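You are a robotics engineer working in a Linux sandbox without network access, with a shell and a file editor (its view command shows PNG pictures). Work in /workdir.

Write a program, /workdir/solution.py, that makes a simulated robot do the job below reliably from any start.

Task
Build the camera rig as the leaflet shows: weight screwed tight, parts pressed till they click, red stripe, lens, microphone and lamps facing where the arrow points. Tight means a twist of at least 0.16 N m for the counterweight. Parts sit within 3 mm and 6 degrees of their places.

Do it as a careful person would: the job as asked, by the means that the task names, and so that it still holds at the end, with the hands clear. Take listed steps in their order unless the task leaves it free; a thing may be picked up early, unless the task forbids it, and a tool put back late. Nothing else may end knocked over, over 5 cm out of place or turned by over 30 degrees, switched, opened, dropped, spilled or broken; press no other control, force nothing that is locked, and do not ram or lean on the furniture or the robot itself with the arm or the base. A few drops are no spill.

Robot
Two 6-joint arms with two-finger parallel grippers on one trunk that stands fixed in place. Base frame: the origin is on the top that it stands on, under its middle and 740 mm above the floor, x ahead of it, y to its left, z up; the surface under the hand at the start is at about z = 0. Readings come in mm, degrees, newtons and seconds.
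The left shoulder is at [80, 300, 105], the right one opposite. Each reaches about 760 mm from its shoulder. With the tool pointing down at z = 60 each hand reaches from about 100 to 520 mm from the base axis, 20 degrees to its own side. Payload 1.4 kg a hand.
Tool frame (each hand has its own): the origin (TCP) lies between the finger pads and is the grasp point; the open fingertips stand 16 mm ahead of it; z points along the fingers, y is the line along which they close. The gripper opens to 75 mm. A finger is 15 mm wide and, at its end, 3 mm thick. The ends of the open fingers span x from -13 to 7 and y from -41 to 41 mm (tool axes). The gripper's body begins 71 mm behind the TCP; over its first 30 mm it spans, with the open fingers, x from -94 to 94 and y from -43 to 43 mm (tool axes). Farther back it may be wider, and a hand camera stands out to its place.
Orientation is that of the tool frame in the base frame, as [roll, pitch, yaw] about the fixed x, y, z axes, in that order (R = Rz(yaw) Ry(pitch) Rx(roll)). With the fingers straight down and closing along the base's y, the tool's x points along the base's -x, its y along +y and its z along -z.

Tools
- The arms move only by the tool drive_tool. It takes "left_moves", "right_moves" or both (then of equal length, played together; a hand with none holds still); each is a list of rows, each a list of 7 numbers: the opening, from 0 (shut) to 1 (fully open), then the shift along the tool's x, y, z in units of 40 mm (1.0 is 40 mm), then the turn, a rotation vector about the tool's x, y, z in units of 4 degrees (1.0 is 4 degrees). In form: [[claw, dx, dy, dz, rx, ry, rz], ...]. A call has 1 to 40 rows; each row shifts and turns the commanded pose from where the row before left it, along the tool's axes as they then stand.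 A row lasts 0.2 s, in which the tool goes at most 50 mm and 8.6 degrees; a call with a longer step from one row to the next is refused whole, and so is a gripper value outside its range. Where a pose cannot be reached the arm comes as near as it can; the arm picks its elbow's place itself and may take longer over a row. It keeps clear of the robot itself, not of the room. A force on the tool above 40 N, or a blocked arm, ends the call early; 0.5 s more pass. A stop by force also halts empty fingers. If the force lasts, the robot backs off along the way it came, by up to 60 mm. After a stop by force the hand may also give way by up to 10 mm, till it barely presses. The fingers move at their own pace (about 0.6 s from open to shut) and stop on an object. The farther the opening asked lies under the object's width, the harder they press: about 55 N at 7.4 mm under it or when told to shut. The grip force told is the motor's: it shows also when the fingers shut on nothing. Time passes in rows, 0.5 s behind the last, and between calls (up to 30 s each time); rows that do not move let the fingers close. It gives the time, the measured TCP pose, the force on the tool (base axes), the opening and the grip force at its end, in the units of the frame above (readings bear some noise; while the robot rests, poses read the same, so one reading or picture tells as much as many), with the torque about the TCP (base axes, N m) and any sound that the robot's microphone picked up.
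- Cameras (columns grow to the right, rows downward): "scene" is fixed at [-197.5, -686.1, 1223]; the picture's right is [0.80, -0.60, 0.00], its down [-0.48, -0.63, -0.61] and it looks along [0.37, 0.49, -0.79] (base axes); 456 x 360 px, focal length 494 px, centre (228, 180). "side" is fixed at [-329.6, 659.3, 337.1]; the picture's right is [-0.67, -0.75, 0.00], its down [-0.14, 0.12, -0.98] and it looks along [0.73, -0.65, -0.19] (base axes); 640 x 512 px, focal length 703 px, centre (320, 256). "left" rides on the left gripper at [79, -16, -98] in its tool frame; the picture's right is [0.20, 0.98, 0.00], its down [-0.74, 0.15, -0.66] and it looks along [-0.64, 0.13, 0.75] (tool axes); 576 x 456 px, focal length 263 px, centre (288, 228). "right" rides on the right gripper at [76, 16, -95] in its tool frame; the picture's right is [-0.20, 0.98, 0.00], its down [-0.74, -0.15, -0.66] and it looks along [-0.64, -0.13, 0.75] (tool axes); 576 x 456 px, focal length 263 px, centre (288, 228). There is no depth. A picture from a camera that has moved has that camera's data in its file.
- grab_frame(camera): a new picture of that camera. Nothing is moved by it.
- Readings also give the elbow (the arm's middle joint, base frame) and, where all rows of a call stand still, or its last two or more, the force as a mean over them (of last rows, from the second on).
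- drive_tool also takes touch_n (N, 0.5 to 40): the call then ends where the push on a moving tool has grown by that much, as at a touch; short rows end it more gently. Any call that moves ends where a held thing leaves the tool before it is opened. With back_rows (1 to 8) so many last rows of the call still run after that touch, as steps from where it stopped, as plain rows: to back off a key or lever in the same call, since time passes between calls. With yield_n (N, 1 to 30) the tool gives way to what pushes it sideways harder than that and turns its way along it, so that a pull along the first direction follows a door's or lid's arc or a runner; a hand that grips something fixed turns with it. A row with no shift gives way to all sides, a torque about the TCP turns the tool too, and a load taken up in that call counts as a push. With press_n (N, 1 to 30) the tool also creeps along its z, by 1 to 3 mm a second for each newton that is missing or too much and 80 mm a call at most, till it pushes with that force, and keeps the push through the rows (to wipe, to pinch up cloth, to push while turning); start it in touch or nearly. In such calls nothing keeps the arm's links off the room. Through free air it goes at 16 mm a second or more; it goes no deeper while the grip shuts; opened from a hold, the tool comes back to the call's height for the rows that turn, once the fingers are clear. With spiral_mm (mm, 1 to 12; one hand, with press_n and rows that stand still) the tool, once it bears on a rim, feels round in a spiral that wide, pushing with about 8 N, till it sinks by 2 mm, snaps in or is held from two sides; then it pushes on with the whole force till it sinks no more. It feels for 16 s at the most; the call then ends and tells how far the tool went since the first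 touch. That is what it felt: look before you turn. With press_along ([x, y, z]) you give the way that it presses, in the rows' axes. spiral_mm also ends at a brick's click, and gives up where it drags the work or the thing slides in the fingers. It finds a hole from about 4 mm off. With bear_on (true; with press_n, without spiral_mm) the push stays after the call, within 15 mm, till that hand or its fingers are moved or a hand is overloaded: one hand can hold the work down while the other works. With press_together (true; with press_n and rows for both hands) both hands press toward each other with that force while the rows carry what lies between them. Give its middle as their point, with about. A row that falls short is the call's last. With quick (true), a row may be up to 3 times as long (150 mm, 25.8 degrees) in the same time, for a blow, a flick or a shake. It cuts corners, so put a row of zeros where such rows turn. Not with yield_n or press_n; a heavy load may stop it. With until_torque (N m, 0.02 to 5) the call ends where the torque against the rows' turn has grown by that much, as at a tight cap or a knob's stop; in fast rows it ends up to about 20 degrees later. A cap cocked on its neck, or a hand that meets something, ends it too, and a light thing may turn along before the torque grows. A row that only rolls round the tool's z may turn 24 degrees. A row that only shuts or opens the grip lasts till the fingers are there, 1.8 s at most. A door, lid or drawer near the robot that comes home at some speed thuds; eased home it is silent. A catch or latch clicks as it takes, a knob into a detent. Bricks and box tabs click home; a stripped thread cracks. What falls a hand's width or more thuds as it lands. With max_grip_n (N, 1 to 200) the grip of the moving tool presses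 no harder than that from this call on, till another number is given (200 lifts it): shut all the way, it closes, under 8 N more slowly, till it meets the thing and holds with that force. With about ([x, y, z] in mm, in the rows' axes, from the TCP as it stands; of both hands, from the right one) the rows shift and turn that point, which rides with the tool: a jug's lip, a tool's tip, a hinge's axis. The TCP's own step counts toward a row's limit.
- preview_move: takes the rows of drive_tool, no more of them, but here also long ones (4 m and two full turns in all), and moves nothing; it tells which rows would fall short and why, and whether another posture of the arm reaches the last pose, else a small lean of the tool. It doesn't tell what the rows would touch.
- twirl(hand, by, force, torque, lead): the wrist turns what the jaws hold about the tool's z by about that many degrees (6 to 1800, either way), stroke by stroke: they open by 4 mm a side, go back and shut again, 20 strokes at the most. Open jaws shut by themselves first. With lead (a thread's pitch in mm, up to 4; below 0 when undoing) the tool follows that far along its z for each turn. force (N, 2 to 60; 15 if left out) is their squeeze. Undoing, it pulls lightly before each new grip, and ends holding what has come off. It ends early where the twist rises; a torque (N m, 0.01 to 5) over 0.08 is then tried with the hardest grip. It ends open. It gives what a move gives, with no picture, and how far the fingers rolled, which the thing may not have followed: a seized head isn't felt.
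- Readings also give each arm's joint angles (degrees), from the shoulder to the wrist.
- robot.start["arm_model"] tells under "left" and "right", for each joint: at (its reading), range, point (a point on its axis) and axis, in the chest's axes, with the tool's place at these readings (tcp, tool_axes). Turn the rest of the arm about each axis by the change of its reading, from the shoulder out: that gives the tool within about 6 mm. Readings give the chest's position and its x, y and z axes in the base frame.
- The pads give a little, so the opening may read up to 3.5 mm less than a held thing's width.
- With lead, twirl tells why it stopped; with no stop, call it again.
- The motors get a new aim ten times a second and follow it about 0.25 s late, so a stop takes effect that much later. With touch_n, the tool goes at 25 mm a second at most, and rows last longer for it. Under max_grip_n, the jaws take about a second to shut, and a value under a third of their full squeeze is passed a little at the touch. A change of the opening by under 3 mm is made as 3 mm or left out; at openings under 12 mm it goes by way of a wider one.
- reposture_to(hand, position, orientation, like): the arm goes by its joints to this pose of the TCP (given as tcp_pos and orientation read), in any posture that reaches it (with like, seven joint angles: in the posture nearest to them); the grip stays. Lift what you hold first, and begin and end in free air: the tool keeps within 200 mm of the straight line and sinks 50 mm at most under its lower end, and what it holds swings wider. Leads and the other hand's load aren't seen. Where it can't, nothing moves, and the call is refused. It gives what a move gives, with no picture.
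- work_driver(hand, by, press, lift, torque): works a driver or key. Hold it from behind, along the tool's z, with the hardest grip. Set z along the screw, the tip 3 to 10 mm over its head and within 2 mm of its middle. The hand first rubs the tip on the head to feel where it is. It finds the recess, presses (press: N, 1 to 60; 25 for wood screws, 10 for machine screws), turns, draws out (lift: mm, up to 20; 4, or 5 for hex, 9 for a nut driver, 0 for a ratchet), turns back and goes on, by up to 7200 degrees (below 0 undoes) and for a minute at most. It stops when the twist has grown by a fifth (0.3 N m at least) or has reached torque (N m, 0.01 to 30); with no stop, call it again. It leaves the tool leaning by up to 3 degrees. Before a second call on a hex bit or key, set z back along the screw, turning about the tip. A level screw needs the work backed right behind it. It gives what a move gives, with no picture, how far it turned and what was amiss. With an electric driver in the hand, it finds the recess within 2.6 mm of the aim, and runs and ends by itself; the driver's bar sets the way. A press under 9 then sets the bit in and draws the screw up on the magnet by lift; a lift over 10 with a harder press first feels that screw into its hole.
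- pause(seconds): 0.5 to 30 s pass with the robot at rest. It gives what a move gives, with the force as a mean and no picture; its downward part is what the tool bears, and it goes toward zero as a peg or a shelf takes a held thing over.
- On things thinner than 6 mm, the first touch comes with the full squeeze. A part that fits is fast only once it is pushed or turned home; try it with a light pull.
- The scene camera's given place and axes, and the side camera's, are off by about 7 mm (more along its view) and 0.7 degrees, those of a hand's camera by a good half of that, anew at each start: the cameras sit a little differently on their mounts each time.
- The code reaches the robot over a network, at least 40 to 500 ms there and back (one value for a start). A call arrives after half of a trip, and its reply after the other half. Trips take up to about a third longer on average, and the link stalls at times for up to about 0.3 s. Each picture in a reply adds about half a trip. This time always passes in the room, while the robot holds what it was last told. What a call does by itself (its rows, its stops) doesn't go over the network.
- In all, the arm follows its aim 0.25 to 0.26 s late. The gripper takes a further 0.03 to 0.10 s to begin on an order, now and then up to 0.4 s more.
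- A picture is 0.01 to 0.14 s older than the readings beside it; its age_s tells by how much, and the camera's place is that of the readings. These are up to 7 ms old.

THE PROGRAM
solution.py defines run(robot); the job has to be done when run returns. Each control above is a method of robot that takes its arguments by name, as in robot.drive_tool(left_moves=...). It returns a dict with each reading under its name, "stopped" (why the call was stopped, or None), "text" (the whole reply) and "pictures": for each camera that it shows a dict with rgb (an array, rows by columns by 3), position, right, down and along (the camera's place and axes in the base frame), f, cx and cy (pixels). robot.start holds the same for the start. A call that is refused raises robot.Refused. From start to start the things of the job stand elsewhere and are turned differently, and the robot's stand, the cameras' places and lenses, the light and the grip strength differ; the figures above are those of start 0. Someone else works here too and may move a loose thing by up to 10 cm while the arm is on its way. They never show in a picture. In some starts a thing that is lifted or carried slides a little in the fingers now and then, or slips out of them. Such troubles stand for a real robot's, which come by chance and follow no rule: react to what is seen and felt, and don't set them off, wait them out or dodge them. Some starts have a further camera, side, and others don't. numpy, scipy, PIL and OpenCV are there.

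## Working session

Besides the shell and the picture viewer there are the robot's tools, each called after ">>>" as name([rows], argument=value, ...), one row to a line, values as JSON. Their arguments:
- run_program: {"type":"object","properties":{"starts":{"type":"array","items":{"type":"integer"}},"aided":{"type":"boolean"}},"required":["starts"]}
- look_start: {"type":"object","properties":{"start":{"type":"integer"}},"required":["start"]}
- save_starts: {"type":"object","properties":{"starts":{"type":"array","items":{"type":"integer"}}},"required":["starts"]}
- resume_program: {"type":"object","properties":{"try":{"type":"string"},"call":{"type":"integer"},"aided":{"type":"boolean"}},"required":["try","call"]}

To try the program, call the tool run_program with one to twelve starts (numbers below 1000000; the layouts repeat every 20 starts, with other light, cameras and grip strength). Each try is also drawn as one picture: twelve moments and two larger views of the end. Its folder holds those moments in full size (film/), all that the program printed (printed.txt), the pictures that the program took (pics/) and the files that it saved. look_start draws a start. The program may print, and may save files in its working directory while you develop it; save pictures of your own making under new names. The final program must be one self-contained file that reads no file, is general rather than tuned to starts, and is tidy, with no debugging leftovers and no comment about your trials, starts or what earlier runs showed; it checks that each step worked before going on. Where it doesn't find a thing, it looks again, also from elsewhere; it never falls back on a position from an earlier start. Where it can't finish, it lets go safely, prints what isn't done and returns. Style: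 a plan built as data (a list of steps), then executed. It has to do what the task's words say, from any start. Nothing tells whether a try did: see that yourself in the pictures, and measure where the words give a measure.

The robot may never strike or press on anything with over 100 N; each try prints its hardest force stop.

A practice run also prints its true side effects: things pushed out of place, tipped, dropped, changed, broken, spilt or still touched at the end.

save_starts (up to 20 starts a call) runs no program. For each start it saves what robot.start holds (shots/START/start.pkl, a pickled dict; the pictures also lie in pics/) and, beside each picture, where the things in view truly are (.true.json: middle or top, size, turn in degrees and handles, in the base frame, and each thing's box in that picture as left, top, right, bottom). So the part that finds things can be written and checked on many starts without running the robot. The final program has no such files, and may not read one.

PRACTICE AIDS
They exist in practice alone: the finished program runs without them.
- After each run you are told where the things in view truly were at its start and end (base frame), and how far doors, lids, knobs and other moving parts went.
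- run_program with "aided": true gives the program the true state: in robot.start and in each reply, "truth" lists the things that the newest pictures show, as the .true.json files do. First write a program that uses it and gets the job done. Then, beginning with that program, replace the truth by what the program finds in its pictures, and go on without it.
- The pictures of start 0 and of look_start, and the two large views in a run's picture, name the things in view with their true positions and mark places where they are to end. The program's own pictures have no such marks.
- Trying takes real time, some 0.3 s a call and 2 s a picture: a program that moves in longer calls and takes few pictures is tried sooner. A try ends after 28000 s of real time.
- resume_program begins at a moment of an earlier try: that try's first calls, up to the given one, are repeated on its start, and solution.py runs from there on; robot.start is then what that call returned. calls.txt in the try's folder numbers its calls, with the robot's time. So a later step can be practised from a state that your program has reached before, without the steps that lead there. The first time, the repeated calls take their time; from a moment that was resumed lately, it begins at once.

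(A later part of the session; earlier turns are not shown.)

```bash
cd /workdir; cat src/i_motion.py src/j_eyes.py
```

```text
# ---------------------------------------------------------------- moving the hands

PARKED = np.array([50, -15, 81, 84, 0, 0], float)
MIRROR = np.array([-1, 1, 1, 1, -1, -1])


def mirrored(arm, q):
    """Joint angles written for the left arm, for either arm."""
    return np.array(q, float) * (1 if arm.side > 0 else MIRROR)


class Hands:
    """Moves the tools to true poses, always from where they were last read."""

    def __init__(self, robot, world):
        self.robot, self.world = robot, world

    def rows(self, arm, steps, **options):
        """Plays steps of the tool (mm and radians, in its own axes), in as many calls as it takes."""
        rows = [[float(v) for v in (arm.claw / FULL_OPENING, *(step[:3] / 40), *(np.degrees(step[3:]) / 4))]
                for step in steps]
        for k in range(0, len(rows), 40):
            reply = self.robot.drive_tool(**{f'{arm.name}_moves': rows[k:k + 40]}, **options)
            self.world.read(reply)
            self.notice_slips()
            if reply['stopped'] or 'out of reach' in reply['text']:
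                break
        return reply

    def notice_slips(self):
        for body in self.world.known():
            if body.held and body.parent.claw == 0 and body.parent.opening < min(0.4 * body.parent.grip.width, 3):
                self.world.doubt(body)
                body.T = body.parent = None
                raise Setback(f'the {body.name} slipped out of the fingers')

    def drive(self, arm, poses, **options):
        aims = [arm.reading]
        for aim in arm.readings_for(np.array(poses)):
            start, count = aims[-1], int(1 + max(np.divide(gap(aims[-1], aim), (45, 8.2))))
            aims += [between(start, aim, (k + 1) / count) for k in range(count)]
        return self.rows(arm, list(map(difference, aims, aims[1:])), **options)

    def line(self, arm, goal, mm=12.0, **options):
        start = arm.place()
        distance, angle = gap(start, goal)
        count = int(min(40, 1 + max(distance / mm, angle / 4)))
        return self.drive(arm, [between(start, goal, (k + 1) / count) for k in range(count)], **options)

    def shift(self, arm, by, mm=4.0):
        return self.line(arm, shifted(arm.place(), by), mm)

    def settle(self, arm, goal, mm=0.8, tries=5, point=(0, 0, 0)):
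        """Creeps up on a pose until a point on the tool reads right; in height it may be three times as far off."""
        for attempt in range(tries):
            off = apply(goal, point) - apply(arm.place(), point)
            if norm(off * (1, 1, 0.33)) < mm and gap(arm.place(), goal)[1] < 1 + mm / 2:
                return
            self.line(arm, between(arm.place(), goal, 0.6 if attempt and norm(off) < 3 else 1), 4)

    def grip(self, arm, opening, **options):
        arm.claw = opening
        return self.rows(arm, [np.zeros(6)], **options)

    def push(self, arm, point, newtons, mm, pace=2.0, enough=lambda: False):
        """Takes a point on the tool straight down, by mm at most, until it bears with a force or enough(); eases off.

        The force is told from how far the soft joints trail their aim."""
        start = arm.place()
        down = difference(*arm.readings_for(np.array([start, shifted(start, -EZ)])))
        give = difference(arm.reading, arm.lead(-EZ, point))

        def sinking(T):
            return (point - apply(T @ inv(start), point))[2]

        softness, sent = sinking(nudged(start, give)), np.zeros(6)
        aimed = sunk = load = 0.0
        while load < newtons and sunk < mm and not enough():
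            aimed += pace
            aim = aimed * down + max(load - 2, 0) * (give - softness * down)
            if self.rows(arm, [(aim - sent) / 2] * 2)['stopped']:
                return
            sent, sunk = aim, sinking(arm.place())
            load = (aimed - sunk) / softness
        if load > 3:
            self.rows(arm, [((sunk - 0.15 * load) * down - sent) / 4] * 4)

    def feel_round(self, arm):
        """Lets the held thing feel for its hole from the rim."""
        along = [float(v) for v in arm.place()[:3, :3].T @ -EZ]
        if not self.rows(arm, np.zeros((6, 6)), press_n=8, press_along=along, spiral_mm=4)['stopped']:
            self.shift(arm, 3 * EZ)

    def burden(self, arm):
        """Balls that fill the hand and what it holds, in the tool's frame."""
        held, balls = self.world.held_by(arm), arm.hand_balls(max(arm.opening, arm.claw))
        return np.r_[balls, carried(held.T, held.part.balls)] if held else balls

    def follow(self, arm, corners):
        """Goes through joint angles, slowing at each corner."""
        path = []
        for a, b in zip(corners, corners[1:]):
            steps = joint_steps(arm, a, b, 28, 7)
            path += [(2 * a + steps[0]) / 3, *steps[:-1], (2 * b + np.r_[[a], steps][-2]) / 3, b]
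        if self.drive(arm, arm.tool_at(np.array(path)))['stopped']:
            self.grip(arm, arm.claw)
            raise Setback(f'the {arm.name} arm was stopped on its way')

    def travel(self, arm, goal):
        """Takes the arm to joint angles by a clear way."""
        for _ in range(3):
            self.follow(arm, Room(self.world, arm).route(goal, self.burden(arm)))
            distance, angle = gap(arm.place(), arm.tool_at(goal))
            if distance < 15 and angle < 4:
                return
        raise Setback(f'the {arm.name} arm did not get where it was sent')

    def rise(self, arm):
        """Takes a low hand straight up, if there is room for that."""
        tool = arm.place()
        if tool[2, 3] < 150:
            q = arm.solve(arm.eased(np.array([shifted(tool, z * EZ) for z in np.linspace(0, 160 - tool[2, 3], 8)])))
            room = Room(self.world, arm).arm_clearance(q, self.burden(arm))
            if arm.margin(q[1:]).min() > 0 and room.min() > min(room[0] - 1, 5):
                self.drive(arm, arm.tool_at(q[1:]))

    def park(self, arm):
        if np.abs(arm.joints() - mirrored(arm, PARKED)).max() > 10:
            self.travel(arm, mirrored(arm, PARKED))

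    def make_way(self, arm):
        self.park(self.world.other(arm))


# ---------------------------------------------------------------- looking

# Joint angles of the left arm, high above the table, from which its camera sees all of its half.
SURVEY = ((0, -10, 80, 90, 0, 0), (-45, 5, 70, 70, 40, -45), (-50, 5, 65, 60, 5, 105), (-60, -15, 80, 90, -15, 105),
          (-65, -15, 95, 80, -35, 105), (5, -10, 75, 90, 25, 95), (30, -30, 95, 80, 15, 70),
          (40, -15, 85, 90, 0, 85), (15, 0, 70, 88, 0, -60))
FLAT = spread((2, 2, 0.15), (0.08, 0.08, 1.5))
LEANING = spread(2.5, 3)
IN_HAND = spread((1.5, 0.6, 1.5), (1, 2, 1))
SLID = spread((10, 0.5, 14), (0.7, 12, 0.7))
SEATED = spread(0.4, 0.8)
SHIFTED = spread((10, 10, 0.5), (0.5, 0.5, 10))
# A line of sight, in a hand camera's frame, that is clear of the fingers.
SIGHT = unit((0, -0.42, 1))


class Eyes:
    """Finds the bodies with the hands' cameras and keeps the world's estimate up to date."""

    def __init__(self, world, hands, parts):
        self.world, self.hands, self.parts, self.rounds = world, hands, parts, 0

    def view(self, arm, ignored=()):
        """A new view, with its camera placed by all that it shows but the ignored bodies."""
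        world = self.world
        view = world.snap(arm)
        for _ in range(2 if world.known() else 0):
            feet = [body for body in world.known() if body.name == 'foot' and body not in ignored]
            shown = world.fit(view, feet, ignored)
            if sum(length * (share - 0.7) for length, share in shown.values()) >= 0:
                break
            world.unsettle(arm, spread(3, 1.2))
        return view

    def follow(self, body, views, deviations):
        """Brings a body's pose up to date, in case it has slid in the fingers or been shifted. False if it is gone."""
        T, finder = body.place(), Finder(self.world, views, body)
        found = finder.near(T, freedom(T, body.parent.place() if body.held else pose(body.middle()), deviations))
        if finder.denies(found):
            return False
        if body.part.stray(T, found) > 2.5:
            self.world.put(body, body.T @ inv(T) @ found, IN_HAND if body.held else np.minimum(deviations, LEANING), body.parent)
        return True

    def check(self, arms, bodies, deviations=SHIFTED):
        """Looks with these arms at bodies that may have moved, and raises a setback if any loose body is gone."""
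        world = self.world
        views = [self.view(arm, [body for body in bodies if body.held]) for arm in arms]
        gone = [body for body in bodies if not self.follow(body, views, SLID if body.held else deviations) and not body.held]
        for view in views:
            gone += [body for body, (length, share) in world.fit(view).items()
                     if length > 25 and share < 0.35 and body.parent is None and body.name != 'board'
                     and body not in bodies and not self.follow(body, views, SHIFTED)]
        for body in gone:
            world.doubt(body)
        if gone:
            raise Setback(f'the {gone[0].name} is not where it was')
        return views

    def viewpoints(self, arm, points, across, room):
        """Joint angles, the best first, from which a camera sees the points from the side of another line of sight."""
        world, chance, count = self.world, np.random.default_rng(self.rounds), 20000
        cameras = np.tile(np.eye(4), (count, 1, 1))
        cameras[:, :3, :3] = Rotation.from_quat(chance.normal(size=(count, 4))).as_matrix()
        ways, distances = cameras[:, :3, :3] @ SIGHT, chance.uniform(150, 330, count)
        cameras[:, :3, 3] = points.mean(0) - distances[:, None] * ways
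        q = arm.solve(cameras @ inv(arm.mount))
        costs = distances / 150 - 1.5 * ways[:, 2] + 1.5 * np.abs(ways @ unit(across * (1, 1, 0)))
        index = np.flatnonzero((arm.margin(q) > 5) & (ways[:, 2] < -0.1) & (ways[:, 2] > -0.85))
        if len(index):
            index = index[room.arm_clearance(q[index], self.hands.burden(arm)) > 20]
        index = index[np.argsort(costs[index])[:120]]
        balls, scene = world.other(arm).balls(), [(body.shape, body.place()) for body in world.known()]
        for k in index:
            eye = cameras[k, :3, 3]
            along = unit(points - eye) @ (balls[:, :3] - eye).T
            hidden = (((balls[:, :3] - eye) ** 2).sum(1) - along ** 2 < (balls[:, 3] + 8) ** 2).any(1)
            depth = cast(points - eye, [(shape, shifted(T, -eye)) for shape, T in scene])[0]
            costs[k] += 6 * (hidden | (depth < 0.85)).mean()
        return q[index[np.argsort(costs[index])]]

    def go_to(self, arm, stations):
        """Takes the arm to the first of these joint angles that there is a clear way to. False if there is none."""
        for q in stations:
            try:
                corners = Room(self.world, arm).route(q, self.hands.burden(arm))
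            except Setback:
                continue
            self.hands.follow(arm, corners)
            return True
        return False

    def join(self, worker, points, tools):
        """Brings the other arm's camera to watch points, clear of the worker's coming poses. Returns who sees them."""
        helper = self.world.other(worker)
        helper.claw, room = 0, Room(self.world, helper)
        for q in worker.solve(np.array(tools)):
            room.add_arm(worker, q)
        stations = self.viewpoints(helper, points, points.mean(0) - (worker.place() @ worker.mount)[:3, 3], room)
        return [worker, helper] if self.go_to(helper, stations[:9:3]) else [worker]

    def look_round(self, places=()):
        """Views of the whole table, each time from a little elsewhere, and more of these places on it."""
        world, hands, views = self.world, self.hands, []
        chance = np.random.default_rng(self.rounds)
        ring = np.array([rot(EZ, yaw) @ (70, 0, 25) for yaw in range(0, 360, 30)])
        for arm in world.arms:
            hands.make_way(arm)
            arm.claw, room = 0, Room(world, arm)
            room.add(pose(), (-900, -900, 0), (900, 900, 100), 0)
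            stations = mirrored(arm, SURVEY)
            if self.rounds:
                stations += chance.normal(0, (6, 2, 2, 2, 6, 8), stations.shape)
                stations = stations[(arm.margin(stations) > 0) & (room.arm_clearance(stations, hands.burden(arm)) > 15)]
            extra = [self.viewpoints(arm, ring + place * (1, 1, 0), across, room)[:2] for place in places for across in (EX, EY)]
            for options in [*stations[:, None], *extra]:
                if self.go_to(arm, options):
                    views.append(self.view(arm, world.doubted))
            hands.park(arm)
        self.rounds += 1
        self.place_cameras(views)
        return views

    def place_cameras(self, views):
        for view in views:
            self.world.mount_camera(view)

    def calibrate(self, views, foot, board):
        """Learns the arms' errors from views of the foot, and then of the board too."""
        world, standing = self.world, [arm.reading for arm in self.world.arms]
        prior = world.cov.copy()

        def in_view(view):
            return view.sees(view.project(apply(inv(view.T) @ foot.T, foot.shape.points))).mean()

        for guess in Finder(world, views, foot).candidates(4):
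            world.put(foot, guess, spread((15, 15, 0.1), (0.05, 0.05, 4)))
            clear = sorted((view for view in views if in_view(view) > 0.35), key=in_view, reverse=True)
            shares = [world.fit(view, [foot]).get(foot, (0, 0))[1] for view in clear]
            if shares and np.median(shares) > 0.8:
                self.place_cameras(views)
                self.find(foot, views)
                if self.find(board, views):
                    break
            world.cov, foot.T = prior.copy(), None
            for arm in world.arms:
                arm.errors[:] = 0
        for view in sorted(views, key=in_view, reverse=True) if foot.found else ():
            world.fit(view, [foot])
        for arm, reading in zip(world.arms, standing):
            world.stand(arm, reading)
        self.place_cameras(views)

    def find(self, body, views, guesses=()):
        """Searches the views for a body, with all that is on it, and tries the guesses too. True if it is there."""
        part, solids = body.part, self.world.solids(body)
        if len(solids) > len(part.shape.solids):
            body.part = Part(solids)
        finder = Finder(self.world, views, body)
        found = finder.best(guesses) if len(guesses) and not part.exact else finder.search(guesses)
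        body.part = part
        if found:
            self.world.put(body, found[0], FLAT if found[1] else LEANING)
        return bool(found)

    def find_furniture(self, views):
        """The leaflet and the tubs, which are only there to be kept clear of."""
        self.find(self.world.new_body('leaflet', self.parts['leaflet']), views)
        for _ in range(4):
            tub, options = self.world.new_body('tub', self.parts['long tub']), []
            for tub.part in (self.parts['long tub'], self.parts['short tub']):
                finder = Finder(self.world, views, tub)
                options += [(finder.rate(T[None])[0], tub.part, T) for T in finder.candidates(1)]
            if not options:
                return
            _, tub.part, T = max(options, key=lambda option: option[0])
            if not self.find(tub, views, [T]):
                return

    def look_again(self, seat):
        """Checks each body in new views and searches for those in doubt, which may also have come to lie at a seat."""
        world = self.world
        views = self.look_round([T[:3, 3] for T in world.doubted.values() if T is not None])
        for body in [body for body in world.bodies if body.part.exact and body.name != 'board' and not body.held]:
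            T, parent, place = body.T, body.parent, body.place() if body.found else None
            if body.found and body not in world.doubted:
                if not Finder(world, views, body).denies(place) if parent else self.follow(body, views, SHIFTED):
                    continue
            if parent is None or parent.found:
                body.T = None
                self.find(body, views, [guess for guess in (place, seat(body)) if guess is not None])
                if parent and (not body.found or body.part.stray(place, body.T) < 4):
                    world.put(body, T, SEATED, parent)
        world.doubted.clear()
```

```bash
cd /workdir; cat src/k_legs.py; sed -n 1,200p src/l_job.py
```

```text
# ---------------------------------------------------------------- choosing grasps

REGRASP_COST = 5.0
SKEWS = (0, 9, -9)


class Target:
    """Poses that a body may be put at, how deep it goes in there, with which grasps, and what it costs to go on."""

    def __init__(self, places, depth=0.0, wanted=True, onward=0.0):
        self.places, self.depth, self.wanted = np.array(places), depth, wanted
        self.onward = np.broadcast_to(onward, len(self.places))


class Leg:
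    """One hand's share in moving a body: to a place, or into the other hand.

    The body is first renamed to its like pose. In that frame the tool takes it at 'take' and has it at 'hold'."""

    def __init__(self, cost=np.inf, arm=None, part=None, grasp=None, like=None, hold=None, skew=0, place=None):
        self.cost, self.arm, self.like, self.hold, self.place = cost, arm, like, hold, place
        self.last, self.next = False, None
        if part:
            self.grip, self.rises, self.take = part.grips[grasp], part.rises[grasp], hold @ pose(R=rot(EX, skew))


def cheapest(*legs):
    return min(legs, key=lambda leg: leg.cost)


class Mover:
    """Plans how a body gets to its seat, if need be by way of other places or of the other hand."""

    def __init__(self, world, body, depth=0.0, shunned=()):
        """depth is how deep the body now sits in something. shunned lists (arm, grip) that have failed."""
        self.world, self.body, self.part = world, body, body.part
        self.rooms = [Room(world, arm, [body], alone=True) for arm in world.arms]
        if body.held:
            self.part = self.part.with_grasp(inv(body.T), body.parent.grip)
            self.takes = np.full((2, 1, len(self.part.grasps)), np.inf)
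            self.likes, self.skews = np.zeros((2,) + self.takes.shape, int)
            self.takes[world.arms.index(body.parent), 0, -1] = 0
        else:
            options = [self.costs(Target([body.place()], depth), skew) for skew in SKEWS[:1 if depth else None]]
            costs, likes = np.swapaxes(options, 0, 1)
            self.skews, self.takes = costs.argmin(0), costs.min(0) + self.part.costs
            self.likes = np.take_along_axis(likes, self.skews[None], 0)[0].astype(int)
        self.takes += [[[1.5 * shunned.count((arm, grip)) for grip in self.part.grips]] for arm in world.arms]

    def costs(self, target, skew=0, wanted=(True, True)):
        """Costs and like poses, each by arm, place and grasp."""
        found = [room.grasp_costs(self.part, target.places, target.depth, want & target.wanted, skew)
                 for room, want in zip(self.rooms, wanted)]
        return np.array([costs for costs, _ in found]), np.array([likes for _, likes in found])

    def ends(self, target):
        """What it costs to get to the target with each arm and grasp."""
        return (self.costs(target)[0] + target.onward[:, None]).min(1, keepdims=True) + self.part.costs

    def taking(self, cost, a, g, like=0, place=None):
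        first, second = self.part.symmetries[[self.likes[a, 0, g], like]]
        return Leg(cost, self.world.arms[a], self.part, g, first @ inv(second), second @ self.part.grasps[g],
                   SKEWS[self.skews[a, 0, g]], place)

    def leg(self, target):
        """The best leg to one of the target's places."""
        if not len(target.places):
            return Leg()
        puts, likes = self.costs(target, wanted=np.isfinite(self.takes[:, 0]))
        way = np.linalg.norm(target.places[:, :3, 3] - self.body.place()[:3, 3], axis=1)
        total = self.takes + puts + (target.onward + way / 400)[:, None]
        a, p, g = np.unravel_index(total.argmin(), total.shape)
        return self.taking(total[a, p, g], a, g, likes[a, p, g], target.places[p])

    def by_way_of(self, stops, target):
        """The best leg to one of the stops, from which a second one gets to the target."""
        ends, best = self.ends(target), Leg()
        for batch in np.array_split(stops.places, 1 + len(stops.places) // 200):
            onward = (self.costs(Target(batch, stops.depth), wanted=np.isfinite(ends[:, 0]))[0] + ends).min((0, 2))
            onward += np.linalg.norm(batch[:, :3, 3] - target.places[0, :3, 3], axis=1) / 400 + 1
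            good = np.isfinite(onward)
            best = cheapest(best, self.leg(Target(batch[good], stops.depth, onward=onward[good])))
            if best.cost < 1.5 * REGRASP_COST:
                break
        return best

    def hand_to_hand(self, target):
        """The best leg into the other hand, from which the body gets to the target with at most one more handover."""
        part, ends = self.part, self.ends(target)[:, 0]
        for _ in range(2):
            further, options = np.full(ends.shape, np.inf), []
            for a in (0, 1):
                for g in np.argsort(ends[1 - a])[:min(30, np.isfinite(ends[1 - a]).sum())]:
                    for hold in part.symmetries @ part.grasps[g]:
                        room = part.room_beside(hold, part.grips[g])
                        costs = np.where(room > 2, ends[1 - a, g] + 3 + 12 / np.abs(room), np.inf)
                        further[a] = np.minimum(further[a], costs + part.costs)
                        costs += self.takes[a, 0]
                        options += [(costs[h], a, h, g, hold) for h in np.flatnonzero(np.isfinite(costs))]
            for cost, a, h, g, hold in sorted(options, key=lambda option: option[0])[:25]:
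                leg = self.taking(cost, a, h)
                leg.next = Leg(0, self.world.arms[1 - a], part, g, np.eye(4), hold)
                if self.meeting(leg) is not None:
                    return leg
            ends = further
        return Leg()

    def meeting(self, leg):
        """A pose of the body in the air at which it can pass from the leg's hand to the next; or None."""
        chance, count = np.random.default_rng(0), 30000
        places = np.tile(np.eye(4), (count, 1, 1))
        places[:, :3, :3] = Rotation.from_quat(chance.normal(size=(count, 4))).as_matrix()
        places[:, :3, 3] = chance.uniform((130, -150, 100), (450, 150, 420), (count, 3))
        costs, balls = places[:, 2, 3] / 300, []
        for side in (leg, leg.next):
            for back in (0, BACK_OFF):
                margin = side.arm.margin(side.arm.solve(places @ side.hold @ pose(-back * EZ)))
                places, costs = places[margin > 5], (costs + 5 / np.maximum(margin, 5))[margin > 5]
        if not len(places):
            return None
        for side in (leg, leg.next):
            room, arm = self.rooms[self.world.arms.index(side.arm)], side.arm
            q = arm.solve(np.array([places @ side.hold @ pose(-back * EZ) for back in (0, BACK_OFF)]))
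            for stage in q:
                clear = room.arm_clearance(stage, np.r_[arm.hand_balls(40), carried(inv(side.hold), self.part.balls)])
                costs += np.where(clear > 8, 20 / np.abs(clear), np.inf)
            balls.append(np.concatenate([arm.link_balls(q[0]), carried(arm.tool_at(q[0]), WRIST_BALLS)], 1))
        costs[apart(*balls) < 20] = np.inf
        return places[costs.argmin()] if np.isfinite(costs).any() else None

    def free_places(self, R, site):
        """Poses in random order at which the body, turned by R, lies flat and clear of the rest and of the site."""
        board = next(body for body in self.world.bodies if body.name == 'board')
        chance, count = np.random.default_rng(0), 3000
        places = stepped(np.c_[chance.uniform((140, -480), (520, 480), (count, 2)), np.zeros((count, 3)),
                               chance.uniform(-np.pi, np.pi, count)])
        lying = pose(R=R)
        lying[2, 3] = -apply(lying, self.part.balls[:, :3])[:, 2].min()
        places = places @ lying
        points = apply(inv(board.place()), carried(places, self.part.balls)[..., :3])
        beyond = (np.abs(points[..., :2]) - board.shape.high[:2]).max(2)
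        on_board = beyond.max(1) < -6
        places[on_board, 2, 3] += BOARD_TOP
        places = places[on_board | (beyond.min(1) > 8)]
        room = Room(self.world, self.world.arms[0], [self.body, board], alone=True)
        room.add(*site, 15)
        return places[room.clearance(carried(places, self.part.balls), table=False) > 15][:1000]

    def towards(self, seat, site, slots=None):
        """The next leg towards a seat. A body that only stands in slots may also pass from hand to hand."""
        best = self.leg(seat)
        best.last = True
        if best.cost < REGRASP_COST + 1:
            return best
        stops = slots or Target(self.free_places(np.eye(3), site))
        best = cheapest(best, self.by_way_of(stops, seat))
        if np.isinf(best.cost) and slots:
            best = self.hand_to_hand(seat)
        elif np.isinf(best.cost) and angle_between(self.body.place()[:3, 2], EZ) > 5:
            nearness = np.linalg.norm(stops.places[:, :3, 3] - seat.places[0, :3, 3], axis=1) / 100
            near = np.argsort(nearness)[:300]
            upright = Target(stops.places[near], onward=nearness[near])
            best = cheapest(self.leg(upright), self.by_way_of(self.aside(site), upright))
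        return best

    def aside(self, site):
        """Free places for the body, on the side that is now lowest."""
        return Target(self.free_places(max(SIDES_DOWN, key=lambda R: R[2] @ self.body.place()[2, :3]), site))


# ---------------------------------------------------------------- handling parts

SLOT_DEPTH = 12.0


class Handling:
    """Takes, carries, hands over and puts down bodies."""

    def __init__(self, robot):
        self.world, self.parts = World(robot), make_parts()
        self.hands = Hands(robot, self.world)
        self.eyes = Eyes(self.world, self.hands, self.parts)
        self.foot, self.board, self.stand = [self.new_body(kind) for kind in ('foot', 'board', 'stand')]
        self.shunned = []

    def new_body(self, kind):
        return self.world.new_body(kind, self.parts[kind])

    def sunk(self, body):
        """How deep a loose body stands in a slot."""
        return SLOT_DEPTH if body.name == 'filter' and not body.held and body.place()[2, 2] > 0.9 else 0.0

    def mover(self, body):
        return Mover(self.world, body, self.sunk(body), self.shunned)

    def way_out(self, body, leg, tool):
        """How wide the fingers can open at a pose of the tool, and two poses on their way out from there."""
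        room, narrow = Room(self.world, leg.arm, [body], alone=True), leg.arm.hand_balls(leg.grip.opening(0))
        stages, clear = room.ways_out(tool[None], narrow, leg.rises)
        return leg.grip.opening(min(clear[0] + 2, room.arm_clearance(leg.arm.solve(tool[None]), narrow)[0])), stages[:, 0]

    def back_off(self, body, leg):
        """Opens the fingers and takes the hand away from the body."""
        opening, stages = self.way_out(body, leg, leg.arm.place())
        self.hands.grip(leg.arm, opening)
        self.hands.line(leg.arm, stages[0], 7)
        self.hands.line(leg.arm, stages[1])

    def reach(self, body, leg):
        """Brings the open hand round the body, looking on the way. False if the body has moved too far for that."""
        arm, hands, planned = leg.arm, self.hands, body.place()
        arm.claw, stages = self.way_out(body, leg, planned @ leg.take)
        near, far = inv(planned) @ stages
        hands.travel(arm, arm.solve(planned @ far))
        self.eyes.check([arm], [body])
        if body.part.stray(planned, body.place()) > 8:
            return False
        hands.line(arm, body.place() @ near)
        hands.settle(arm, body.place() @ near, 2, 1)
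        hands.settle(arm, body.place() @ leg.take, 1.2, 3)
        return True

    def pinch(self, body, leg):
        """Shuts the fingers on the body, which then lies square between them."""
        arm, arm.grip = leg.arm, leg.grip
        self.hands.grip(arm, 0, max_grip_n=200)
        if not max(leg.grip.width - 5, 1) < arm.opening < leg.grip.width + 3:
            missed = Setback(f'the fingers shut to {arm.opening:.1f} mm on the {body.name}')
            self.shunned.append((arm, leg.grip))
            self.world.doubt(body)
            self.back_off(body, leg)
            raise missed
        T, point, axis = inv(arm.place()) @ body.place(), leg.hold[:3, 3], leg.hold[:3, 1]
        T = turned(T, turn_between(T[:3, :3] @ axis, EY), apply(T, point))
        self.world.put(body, shifted(T, -apply(T, point)[1] * EY), IN_HAND, arm)

    def lift(self, body, depth):
        """Draws a held body straight up out of that depth, and clear."""
        arm, start = body.parent, body.parent.place()
        if depth:
            self.hands.shift(arm, (depth + 2) * EZ)
        self.hands.line(arm, arm.eased(shifted(start, (depth + LIFT) * EZ)), 8)
        self.eyes.check([arm], [body])

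    def take(self, body, leg):
        depth = self.sunk(body)
        self.hands.make_way(leg.arm)
        if self.reach(body, leg):
            self.pinch(body, leg)
            self.lift(body, depth)

    def hand_over(self, body, leg):
        giver, place = leg.arm, self.mover(body).meeting(leg)
        if place is None:
            raise Setback(f'there is no room to hand the {body.name} over')
        self.hands.make_way(giver)
        self.hands.travel(giver, giver.solve(place @ leg.hold))
        if self.reach(body, leg.next):
            self.pinch(body, leg.next)
            self.hands.grip(giver, leg.grip.opening(6))
            self.hands.line(giver, giver.place() @ pose(-BACK_OFF * EZ))
            self.hands.park(giver)
            self.eyes.check([leg.next.arm], [body])

    def hover(self, body, base, T, height):
        """The tool's pose that has the held body at a height over the pose T on a base."""
        return shifted(base.place() @ T, height * EZ) @ inv(body.T)

    def height(self, body, base, T):
        return (inv(base.place() @ T) @ body.place())[2, 3]

    def line_up(self, body, leg, base, T, depth):
        """Carries the held body to just over a place on a base and lines it up by the sight of both hands.

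        Returns the arms that watch, or nothing if the body has slid too far in the fingers on the way."""
        arm, hands, root = leg.arm, self.hands, self.stand if base is self.stand else self.foot
        hands.make_way(arm)
        hands.travel(arm, arm.solve(arm.eased(self.hover(body, base, T, depth + LIFT))))
        points = body.part.skin.points[::3]
        points = apply(base.place() @ T, points[points[:, 2] < 45] * (0.5, 1, 1) + (0, 0, depth))
        tool = self.hover(body, base, T, 0)
        arms = self.eyes.join(arm, points, [tool, self.way_out(body, leg, tool)[1][1]])
        self.eyes.check(arms, [root, body])
        if max(gap(inv(body.T), leg.hold)) > 5 or gap(tool, self.hover(body, base, T, 0))[0] > 12:
            return None
        for _ in range(3):
            hands.settle(arm, self.hover(body, base, T, depth + 4), 1.5, 3, body.T[:3, 3])
            self.eyes.check(arms, [body])
            if gap(arm.place(), self.hover(body, base, T, depth + 4))[0] < 3:
                return arms
        return None

    def enter(self, body, base, T, depth):
        """Gets a lined up body over the rim of its peg or slot: straight down, or else by feeling round."""
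        arm, hands = body.parent, self.hands
        hands.settle(arm, self.hover(body, base, T, depth + 2), 0.7, 6, body.T[:3, 3])
        hands.shift(arm, (depth - 7 - self.height(body, base, T)) * EZ, 1.5)
        if self.height(body, base, T) > depth - 5 and not self.world.clicked():
            hands.shift(arm, 2 * EZ)
            hands.feel_round(arm)

    def slide_in(self, body, base, T, depth):
        """Lets a lined up filter down into a slot, to its bottom."""
        self.enter(body, base, T, depth)
        self.hands.push(body.parent, body.place()[:3, 3], 10, self.height(body, base, T) + 5, 3)
        if self.height(body, base, T) > 4:
            self.withdraw(body, base, T, depth, 'did not go into its slot')

    def withdraw(self, body, base, T, depth, why):
        self.shunned.append((body.parent, body.parent.grip))
        self.lift(body, max(depth - self.height(body, base, T), 0))
        raise Miss(f'the {body.name} {why}')

    def let_go(self, body, leg, base, T):
        self.world.put(body, T, SEATED if base else FLAT, base)
        self.back_off(body, leg)

    def put_down(self, body, leg):
        arm, hands = leg.arm, self.hands
        if body.name == 'filter' and leg.place[2, 2] > 0.9:
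            T = inv(self.stand.place()) @ leg.place
            if not self.line_up(body, leg, self.stand, T, SLOT_DEPTH):
                return
            self.slide_in(body, self.stand, T, SLOT_DEPTH)
            self.let_go(body, leg, self.stand, T)
        else:
            hands.make_way(arm)
            hands.travel(arm, arm.solve(arm.eased(shifted(leg.place, LIFT * EZ) @ inv(body.T))))
            self.eyes.check([arm], [body])
            if max(gap(inv(body.T), leg.hold)) > 5:
                return
            hands.settle(arm, shifted(leg.place, 5 * EZ) @ inv(body.T), 2, 2, body.T[:3, 3])
            hands.shift(arm, (leg.place[2, 3] - 2.5 - body.place()[2, 3]) * EZ, 2)
            self.let_go(body, leg, None, leg.place)
        self.eyes.check([arm], [body])


# ---------------------------------------------------------------- the job


class Step:
    """One line of the plan. A part goes onto an earlier one, at a seat in that one's frame, this deep."""

    def __init__(self, action, name, kind=None, onto=None, seat=(0, 0, 0), depth=0.0):
        self.action, self.name, self.kind, self.onto = action, name, kind, onto
        self.seat, self.depth = pose(seat), depth


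PLAN = [
    Step('find', 'parts'),
    Step('mount', 'counterweight', 'weight', 'foot', (0, 62, 23), 8.0),
    Step('tighten', 'counterweight', 'weight', 'foot', (0, 62, 17)),
    Step('press', 'column', 'column', 'foot', (0, -15, 17), 18.3),
    Step('press', 'cross rail', 'rail', 'column', (0, 0, 99.7), 10.0),
    Step('press', 'camera', 'camera', 'cross rail', (0, 0, 16.1), 8.4),
    Step('press', 'microphone', 'microphone', 'camera', (0, -0.4, 65.4), 8.1),
    Step('press', 'first lamp', 'lamp', 'cross rail', (115, 0, 16.1), 11.7),
    Step('press', 'second lamp', 'lamp', 'cross rail', (-115, 0, 16.1), 11.7),
    Step('slide', 'first filter', 'filter', 'first lamp', (0, -6.7, 43.8), 44.0),
    Step('slide', 'second filter', 'filter', 'second lamp', (0, -6.7, 43.8), 44.0),
    Step('inspect', 'rig'),
]
TRIES = 7
THREAD_PITCH = 1.5


class Job(Handling):
    """Carries out the plan. Each action is a method that takes its step, and raises a setback if it did not work."""
```

```bash
cd /workdir; sed -n 200,440p src/l_job.py; cat rec.py devlib.py x6.py
```

```text
    """Carries out the plan. Each action is a method that takes its step, and raises a setback if it did not work."""

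    def __init__(self, robot):
        super().__init__(robot)
        self.fitted, self.done = {'foot': self.foot}, []

    def todo(self):
        return [step for step in PLAN if step not in self.done]

    def loose(self):
        return [body for body in self.world.bodies if len(body.part.grasps) and body not in self.fitted.values()]

    def site(self):
        """The box on the table that the rail will stand over."""
        return self.foot.place() @ pose((0, -15, 0)), (-140, -15, 0), (140, 15, 100)

    def seat(self, step):
        return self.fitted[step.onto].place() @ step.seat

    def find(self, step):
        world, eyes = self.world, self.eyes
        for arm in world.arms if not eyes.rounds else ():
            self.hands.follow(arm, [arm.joints(), HOME, mirrored(arm, PARKED)])
        views = eyes.look_round()
        eyes.calibrate(views, self.foot, self.board)
        if not self.foot.found:
            raise Miss('the foot and its board were not found')
        for slot in SLOTS:
            world.put(self.new_body('filter'), pose(slot), spread((1.5, 1.5, 0.3), 1), self.stand)
        eyes.find_furniture(views)
        eyes.find(self.stand, views)
        for kind in ('column', 'rail', 'camera', 'lamp', 'lamp', 'microphone', 'weight'):
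            eyes.find(self.new_body(kind), views)
        for body in self.loose():
            if not body.found:
                world.doubt(body)

    def tidying(self, step):
        """A body that is in the hand or on the site for no reason, with a leg that puts it aside; or None."""
        others = [body for body in self.loose() if body.found and body.name not in (step.kind, 'filter')]
        if step.kind == 'rail' and not any(map(self.world.held_by, self.world.arms)):
            T, low, high = self.site()
            points = [apply(inv(T) @ body.place(), body.part.balls[:, :3]) for body in others]
            others = [body for body, p in zip(others, points) if np.maximum(low - p, p - high)[:, :2].max(1).min() < 12]
        else:
            others = [body for body in others if body.held]
        for body in others:
            mover = self.mover(body)
            leg = mover.leg(mover.aside(self.site()))
            if np.isfinite(leg.cost):
                return body, leg
        return None

    def next_leg(self, step):
        """The body to use for a step, and its next leg."""
        bodies, options = [body for body in self.loose() if body.name == step.kind], []
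        for body in [body for body in bodies if body.held] or [body for body in bodies if body.found]:
            slots = None
            if step.kind == 'filter':
                places = [self.stand.place() @ pose(slot) for slot in SLOTS if self.stand.found]
                others = [other.place()[:3, 3] for other in bodies if other is not body and other.found]
                slots = Target([T for T in places if all(norm(T[:3, 3] - p) > 10 for p in others)], SLOT_DEPTH)
            options.append((body, self.mover(body).towards(Target([self.seat(step)], step.depth), self.site(), slots)))
        if not options or np.isinf(min(leg.cost for _, leg in options)):
            for body in bodies:
                self.world.doubt(body)
            raise Setback(f'no way was found to bring the {step.name}' if options else f'the {step.name} was not found')
        return min(options, key=lambda option: option[1].cost)

    def fetch(self, step, rim=0.0):
        """Brings a step's part to just over its seat and the rim there. Returns it, its last leg and who watches."""
        for _ in range(16):
            body, leg = self.tidying(step) or self.next_leg(step)
            self.world.rename(body, leg.like)
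            if body.parent is not leg.arm:
                self.take(body, leg)
            elif leg.next:
                self.hand_over(body, leg)
            elif not leg.last:
                self.put_down(body, leg)
            else:
                arms = self.line_up(body, leg, self.fitted[step.onto], step.seat, step.depth + rim)
                if arms:
                    self.world.heard = ''
                    return body, leg, arms
        raise Setback(f'the {step.name} could not be brought to its seat')

    def leave(self, step, body, leg, arms):
        """Lets go of a part at its seat, and sees that it stays there."""
        base = self.fitted[step.onto]
        self.world.loosen(self.foot, FLAT / 2)
        self.let_go(body, leg, base, step.seat)
        views = self.eyes.check(arms, [self.foot])
        if step.action != 'press' and not (self.eyes.follow(body, views, LEANING) and body.part.stray(body.T, step.seat) < 5):
            self.world.put(body, body.place(), LEANING)
            self.world.doubt(body)
            raise Setback(f'the {step.name} did not stay at its seat')
        self.world.put(body, step.seat, SEATED, base)
        self.fitted[step.name] = body

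    def mount(self, step):
        """Sets the counterweight onto its stud, down to where the thread begins."""
        body, leg, arms = self.fetch(step)
        self.enter(body, self.foot, step.seat, step.depth)
        if self.height(body, self.foot, step.seat) > step.depth - 5:
            self.withdraw(body, self.foot, step.seat, step.depth, 'did not go over its stud')
        self.leave(step, body, leg, arms)

    def longest_stroke(self, body):
        """The leg whose hand can turn the counterweight farthest, and its poses on the way in the weight's frame."""
        grasp = np.argmin(body.part.grasps[:, 2, 2] + 0.01 * body.part.costs)
        turns, best = np.array([pose(R=rot(EZ, -yaw)) @ body.part.grasps[grasp] for yaw in range(0, 720, 6)]), (None, [])
        for arm in self.world.arms:
            tools = arm.eased(body.place() @ turns)
            q = arm.solve(tools)
            room = Room(self.world, arm, [body], alone=True).arm_clearance(q, arm.hand_balls(60))
            runs, count = ndimage.label((arm.margin(q) > 2) & (tools[:, 2, 2] < -0.998) & (room > 2))
            best = max([best] + [(arm, turns[runs == k + 1]) for k in range(count)], key=lambda run: len(run[1]))
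        arm, turns = best
        if len(turns) < 6:
            raise Setback('there is no room to turn the counterweight')
        return Leg(0, arm, body.part, grasp, np.eye(4), turns[0]), turns[:40]

    def resists(self, arm):
        """Whether the gripped counterweight withstands a short, firm turn."""
        for _ in range(4):
            start = arm.place()
            reply = self.hands.line(arm, turned(start, rot(EZ, -1.5), start[:3, 3]))
            note('   TEST', round(np.degrees(difference(start, arm.place())[5]), 2), reply[f'{arm.name}_moment'], reply[f'{arm.name}_grip_force'])
            if reply[f'{arm.name}_moment'][2] > 0.38:
                return True
        return False

    def tighten(self, step):
        """Screws the counterweight down, stroke by stroke."""
        body, hands = self.fitted[step.name], self.hands
        leg, turns = self.longest_stroke(body)
        arm, tight, rolled = leg.arm, False, 0
        hands.make_way(arm)
        if not self.reach(body, leg):
            raise Setback('the counterweight has moved')
        while not tight and rolled < 2400:
            hands.grip(arm, 0)
            if abs(arm.opening - leg.grip.width) > 3:
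                break
            hands.drive(arm, arm.eased(shifted(body.place(), -EZ) @ turns[:-1]), until_torque=0.4)
            tight = self.resists(arm)
            reached = int(np.argmin([gap(arm.place(), T)[1] for T in body.place() @ turns]))
            rolled += 6 * max(reached, 5)
            body.T[2, 3] = max(body.T[2, 3] - THREAD_PITCH * reached / 60, step.seat[2, 3])
            hands.grip(arm, 60)
            if not tight:
                hands.drive(arm, arm.eased(body.place() @ turns[reached::-1]))
                hands.settle(arm, arm.eased(body.place() @ turns[0]), 1.5, 2)
        self.back_off(body, leg)
        self.world.loosen(self.foot, FLAT)
        self.eyes.check([arm], [self.foot])
        if not tight:
            self.world.doubt(body)
            raise Setback('the counterweight did not get tight')
        self.world.put(body, step.seat, SEATED, self.foot)

    def press(self, step):
        body, leg, arms = self.fetch(step)
        base = self.fitted[step.onto]
        self.enter(body, base, step.seat, step.depth)
        self.hands.push(leg.arm, self.seat(step)[:3, 3], 34, self.height(body, base, step.seat) + 12, enough=self.world.clicked)
        if not self.world.clicked():
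            self.withdraw(body, base, step.seat, step.depth, 'did not click')
        self.leave(step, body, leg, arms)

    def slide(self, step):
        body, leg, arms = self.fetch(step, 8)
        self.slide_in(body, self.fitted[step.onto], step.seat, step.depth)
        self.leave(step, body, leg, arms)

    def inspect(self, step):
        """Looks the rig over from both sides, and takes the hands clear."""
        world, views = self.world, []
        points = np.array([body.middle() for body in self.fitted.values()])
        for arm in world.arms:
            self.hands.make_way(arm)
            if self.eyes.go_to(arm, self.eyes.viewpoints(arm, points, EY, Room(world, arm))[:9:3]):
                views.append(self.eyes.view(arm))
            self.hands.park(arm)
        for name, body in self.fitted.items():
            if Finder(world, views, body).denies(body.place()):
                world.doubt(body)
                raise Setback(f'the {name} was not seen at its seat')

    def recover(self):
        """Finds everything afresh, and takes up again the steps of parts that have come off."""
        steps = [step for step in self.todo() if step.onto in self.fitted]
        for arm in self.world.arms:
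            self.hands.rise(arm)
        self.eyes.look_again(lambda body: self.seat(steps[0]) if steps and steps[0].kind == body.name and self.foot.found else None)
        for name, body in list(self.fitted.items()):
            if body.parent is None and body is not self.foot:
                del self.fitted[name]
                self.done = [step for step in self.done if step.name != name]
        if not self.foot.found:
            raise Setback('the foot was not found')

    def retire(self):
        """Puts down whatever is held and takes the hands clear."""
        for arm in self.world.arms:
            for _ in range(3):
                try:
                    body = self.world.held_by(arm)
                    if body:
                        mover = self.mover(body)
                        leg = min((mover.leg(Target(mover.free_places(R, self.site()))) for R in SIDES_DOWN), key=lambda leg: leg.cost)
                        if np.isfinite(leg.cost):
                            self.world.rename(body, leg.like)
                            self.put_down(body, leg)
                    self.hands.rise(arm)
                    self.hands.park(arm)
                except Setback as setback:
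                    print(f'While leaving off: {setback}.')

    def work(self):
        setbacks, unsure = [], False
        while self.todo() and setbacks.count(self.todo()[0]) < TRIES:
            try:
                if unsure or self.world.doubted:
                    self.recover()
                step, unsure = self.todo()[0], False
                getattr(self, step.action)(step)
                self.done.append(step)
            except (Setback, self.world.robot.Refused) as setback:
                print(f'Setback: {setback}.')
                setbacks.append(self.todo()[0])
                unsure = bool(self.done) and not isinstance(setback, Miss)
        self.retire()
        for step in self.todo():
            print(f'Not done: {step.action} the {step.name}.')


def run(robot):
    Job(robot).work()

class Recorder:
    def __init__(s,robot,start=None,count=0):
        s.r=robot; s.start=start or robot.start; s.Refused=robot.Refused; s.log=[('start',{},s.start)]; s.count=count; s.truth={}
    def __getattr__(s,name):
        def f(**k):
            s.count+=1
            r=getattr(s.r,name)(**k); s.log.append((name,k,r))
            if TRACE: trace(s,name,k,r)
            return r
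        return f
    def save(s): pickle.dump(s.log,open('log.pkl','wb'))
TRACE=True; LINES=[]; CHECKS=[]
def note(*a): LINES.append(' '.join(str(x) for x in a))
def say(*a): note(*a); print(*a)
USUAL=('clock','left_','right_','left joints','right joints','chest ','truth')
def extra(r): return ' | '.join(l for l in r['text'].split('\n') if l.strip() and not l.startswith(USUAL))[:300]
WATCH=[]
def watch(r,h):
    out=''
    for n in filter(None,WATCH):
        c=[t for t in r.get('truth') or [] if NAMES.get(t['name'])==n]
        if c:
            t=min(c,key=lambda t:norm(np.subtract(t['centre'],r[h+'_tcp_pos']))); out+=' {%s %d %d %d y%d t%d}'%(n[:4],*t['centre'],t['yaw'],t['tilt'])
    return out
def trace(s,name,k,r):
    if name=='grab_frame': return
    h=k.get('hand') or ('left' if 'left_moves' in k else 'right'); o={a:b for a,b in k.items() if 'moves' not in a and a not in('hand','press_along')}
    note('  #%d'%s.count,name[:5],h[0],len(k.get(h+'_moves',[])),o or '',r[h+'_tcp_pos'],'F',r.get(h+'_mean force',r[h+'_contact_force']),'o',r[h+'_opening'],*(['M',r[h+'_moment']] if o else []),extra(r).replace('; the commanded pose is now the measured one','').replace('stopped in row','STOP'),watch(r,h))
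def snapshot(job):
    w=job.world; key={id(p):k for k,p in job.parts.items()}
    def grip(a):
        return next(((k,p.grips.index(a.grip)) for k,p in job.parts.items() if a.grip in p.grips),None)
    return dict(start=w.robot.start,count=w.robot.count,cov=w.cov.copy(),arms=[{k:(v.copy() if hasattr(v,'copy') else v) for k,v in a.__dict__.items() if k!='grip'} for a in w.arms],
        grips=[grip(a) for a in w.arms],done=[PLAN.index(s) for s in job.done],rounds=job.eyes.rounds,doubted={w.bodies.index(b):T for b,T in w.doubted.items()},
        bodies=[(b.name,key[id(b.part)],None if b.T is None else b.T.copy(),None if b.parent is None else w.members.index(b.parent)) for b in w.bodies],fitted={k:w.bodies.index(b) for k,b in job.fitted.items()})
def restore(job,d):
    w=job.world; w.bodies=[]; w.members=w.members[:2]; w.cov=w.cov[:72,:72]
    for a,x,g in zip(w.arms,d['arms'],d.get('grips',[None]*2)): a.__dict__.update(x); a.grip=g and job.parts[g[0]].grips[g[1]]
    for n,k,T,p in d['bodies']: w.new_body(n,job.parts[k]).T=T
    for b,(n,k,T,p) in zip(w.bodies,d['bodies']): b.parent=None if p is None else w.members[p]
    w.cov=d['cov']; job.fitted={k:w.bodies[i] for k,i in d['fitted'].items()}; job.foot,job.board,job.stand=w.bodies[:3]
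    job.done=[PLAN[i] for i in d.get('done',[0])]; job.eyes.rounds=d.get('rounds',1); w.doubted={w.bodies[i]:T for i,T in d.get('doubted',{}).items()}
def instrument(job,marks=True):
    w=job.world; fit=w.fit
    def traced(view,hinted=(),ignored=()):
        doubtful=[b for b in w.known() if b.held and b not in ignored]; before={b:b.T for b in doubtful}; shown=fit(view,hinted,ignored)
        if job.done: note('  #%d look'%w.robot.count,view.arm.name[0],' '.join('%s:%.0f/%.2f'%(b.name[:4],*v) for b,v in shown.items() if v[0]>8),*['| d%s %s'%(b.name[:4],dd(difference(before[b],b.T)).round(1).tolist()) for b in doubtful])
        return shown
    w.fit=traced
    check=job.eyes.check
    def traced_check(arms,bodies,*a,**k):
        before={b:b.T for b in bodies}; d=snapshot(job); d.pop('start'); CHECKS.append((d,[w.arms.index(a) for a in arms],[w.bodies.index(b) for b in bodies]))
        try: return check(arms,bodies,*a,**k)
        finally:
            tr=w.robot.log[-1][2].get('truth') or []
            for b in bodies:
                c=[t for t in tr if NAMES.get(t['name'])==b.name]; t=min(c,key=lambda t:norm(b.middle()-t['centre'])) if c else None
                note('     CHECK',b.name,'moved',dd(difference(before[b],b.T)).round(1).tolist(),'est',np.r_[b.middle(),rpy(b.place())[3:]].round(1).tolist(),*(['true',t['centre'],'y',t['yaw'],'t',t['tilt']] if t else []))
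    job.eyes.check=traced_check
    enter=job.enter
    def traced_enter(body,base,T,depth):
        enter(body,base,T,depth); note('     ENTERED',dd(difference(base.place()@T,body.place())).round(1).tolist(),'of',depth)
    job.enter=traced_enter
    def wrap(name,after=None):
        f=getattr(job,name)
        def g(*a):
            if a and isinstance(a[0],Step): WATCH[:]=[a[0].kind,'foot']; note('STEP',a[0].action,a[0].name,'#%d'%w.robot.count)
            elif a:
                leg=a[1]; WATCH[0:1]=[a[0].name]
                note(' LEG',name,a[0].name,leg.arm.name,'grip',list(dict.fromkeys(a[0].part.grips)).index(leg.grip),'tilt %.0f cost %.1f'%(angle_between(leg.hold[:3,2],-EZ),leg.cost),'last'*leg.last,'#%d'%w.robot.count)
            else: note('RECOVER #%d'%w.robot.count,[b.name for b in w.doubted])
            try: r=f(*a)
            except Exception as e:
                if not a or isinstance(a[0],Step): note('SETBACK #%d'%w.robot.count,repr(e))
                raise
            if name in('find','recover'): note('WORLD',' '.join('%s%s'%(b.name[:4],np.r_[b.middle(),rpy(b.place())[3:]].round().astype(int).tolist() if b.found else '?') for b in w.bodies))
            if marks and (not a or isinstance(a[0],Step)):
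                d=snapshot(job); d['done']+=[PLAN.index(s) for s in a]; pickle.dump(d,open('ck_%d.pkl'%w.robot.count,'wb')); note('CHECKPOINT #%d'%w.robot.count)
            return r
        setattr(job,name,g)
    for name in ('find','mount','tighten','press','slide','inspect','take','put_down','hand_over','line_up','recover'): wrap(name)
def dev_run(robot,body=Job.work,checkpoint=None):
    import traceback
    d=pickle.load(open(checkpoint,'rb')) if checkpoint else None; t0=time.time()
    robot=Recorder(robot,*((d['start'],d['count']) if d else ())); job=Job(robot)
    if d: restore(job,d); job.world.read(robot.pause(seconds=0.5))
    instrument(job)
    try: body(job)
    except Exception: say(traceback.format_exc()[-900:])
    say('calls',robot.count,'cpu %.0f wall %.0f'%(time.process_time(),time.time()-t0))
    pickle.dump(CHECKS,open('checks.pkl','wb')); robot.save(); open('trace.txt','w').write('\n'.join(LINES)+'\n')

import pickle, time
from PIL import Image
np.set_printoptions(precision=2,suppress=True,linewidth=180)
NAMES={'rig foot':'foot','lamp filter':'filter','counterweight':'weight','column':'column','cross rail':'rail','camera':'camera','microphone':'microphone','video lamp':'lamp','filter stand':'stand','prep board':'board','camera rig leaflet':'leaflet','napkin tub':'tub','towel tub':'tub','laundry tub':'tub'}
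def truth_pose(t,parts):
    part=parts[NAMES[t['name']]]; R=rot(EZ,t['yaw'])
    return pose(np.array(t['centre'])-R@part.shape.middle,R)
def draw(view,scene,s=2,creases=False,box=None,gamma=0.7,ks=None):
    a=(255*(view.rgb/255.)**gamma).astype(np.uint8); a[view.blind]=a[view.blind]*[1,.8,.8]
    a=cv2.resize(a,None,fx=s,fy=s,interpolation=cv2.INTER_CUBIC)
    for k in (range(len(scene)) if ks is None else ks):
        o=Outline(view,scene,k,creases,2000)
        for p,f in zip(o.pixels,o.faint):
            cv2.circle(a,tuple(np.round(((p+.5)*s-.5)*16).astype(int)),12 if s>1.5 else 6,(0,255,255) if f else (0,255,0),-1,cv2.LINE_AA,4)
    a=a[::-1,::-1]
    if box: a=a[int(box[1]*s):int(box[3]*s),int(box[0]*s):int(box[2]*s)]
    return np.ascontiguousarray(a)
def tile(ims,out='/workdir/v/a.png',W=1800):
    x=y=hh=0; pos=[]
    for im in ims:
        if x+im.shape[1]>W: x=0;y+=hh;hh=0
        pos.append((x,y)); x+=im.shape[1]; hh=max(hh,im.shape[0])
    O=Image.new('RGB',(max(p[0]+im.shape[1] for p,im in zip(pos,ims)),y+hh))
    for im,p in zip(ims,pos): O.paste(Image.fromarray(im),p)
    O.save(out)
def overlay(world,view,s=1,**k):
    return draw(view,[(b.shape,inv(view.T)@b.place()) for b in world.known()],s,**k)
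def rpy(T): return np.r_[T[:3,3],Rotation.from_matrix(T[:3,:3]).as_euler('xyz',degrees=True)].round(1)
def dd(d): return np.r_[d[:3],np.degrees(d[3:])].round(2)
class Replay:
    """Feeds recorded replies back, whatever the arguments."""
    class Refused(Exception): pass
        s.log=pickle.load(open(path if path.endswith('.pkl') else f'/workdir/runs/{path}/log.pkl','rb')); s.start=s.log[0][2]; s.i=1
    def __getattr__(s,name):
        def f(**k):
            n,_,r=s.log[s.i]; assert n==name,(s.i,n,name); s.i+=1; return r
        return f
    def truth(s):
        seen={}
        for _,_,r in s.log[:60]:
            for t in (r.get('truth') or []):
                if t['name'] in NAMES: seen[t['name']+str(t['centre'])]=t
        return list(seen.values())
def survey_views(r,w,count=18):
    V=[]
    while len(V)<count:
        n,k,rep=r.log[r.i]
        if n=='grab_frame': V.append(w.snap(w.arms[k['camera']=='right']))
        else: w.read(getattr(r,n)())
    return V
def compare(w,TR):
    out=[]
    for b in w.bodies:
        if not b.found:
            if b.name!='tub': out.append(b.name+':MISSING')
            continue
        c=[t for t in TR if NAMES[t['name']]==b.name]
        if not c: continue
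        T=b.place(); m=apply(T,b.shape.middle if b.name!='leaflet' else (0,96.5,133))
        t=min(c,key=lambda t:norm(m-t['centre'])); per=360/len(b.part.symmetries)
        yaw=np.degrees(np.arctan2(T[1,0],T[0,0])); e=np.r_[m-t['centre'],(yaw-t['yaw']+per/2)%per-per/2,angle_between(T[:3,2],EZ)-t['tilt']]
        if b.name=='weight': e[3]=0
        bad=abs(e).max()>(3.5 if b.part.exact else 9)
        out.append(b.name[:4]+('!%s'%e.round(0).astype(int).tolist() if bad else ':%.1f'%abs(e).max()))
    return ' '.join(out)
def run(robot): dev_run(robot)
```

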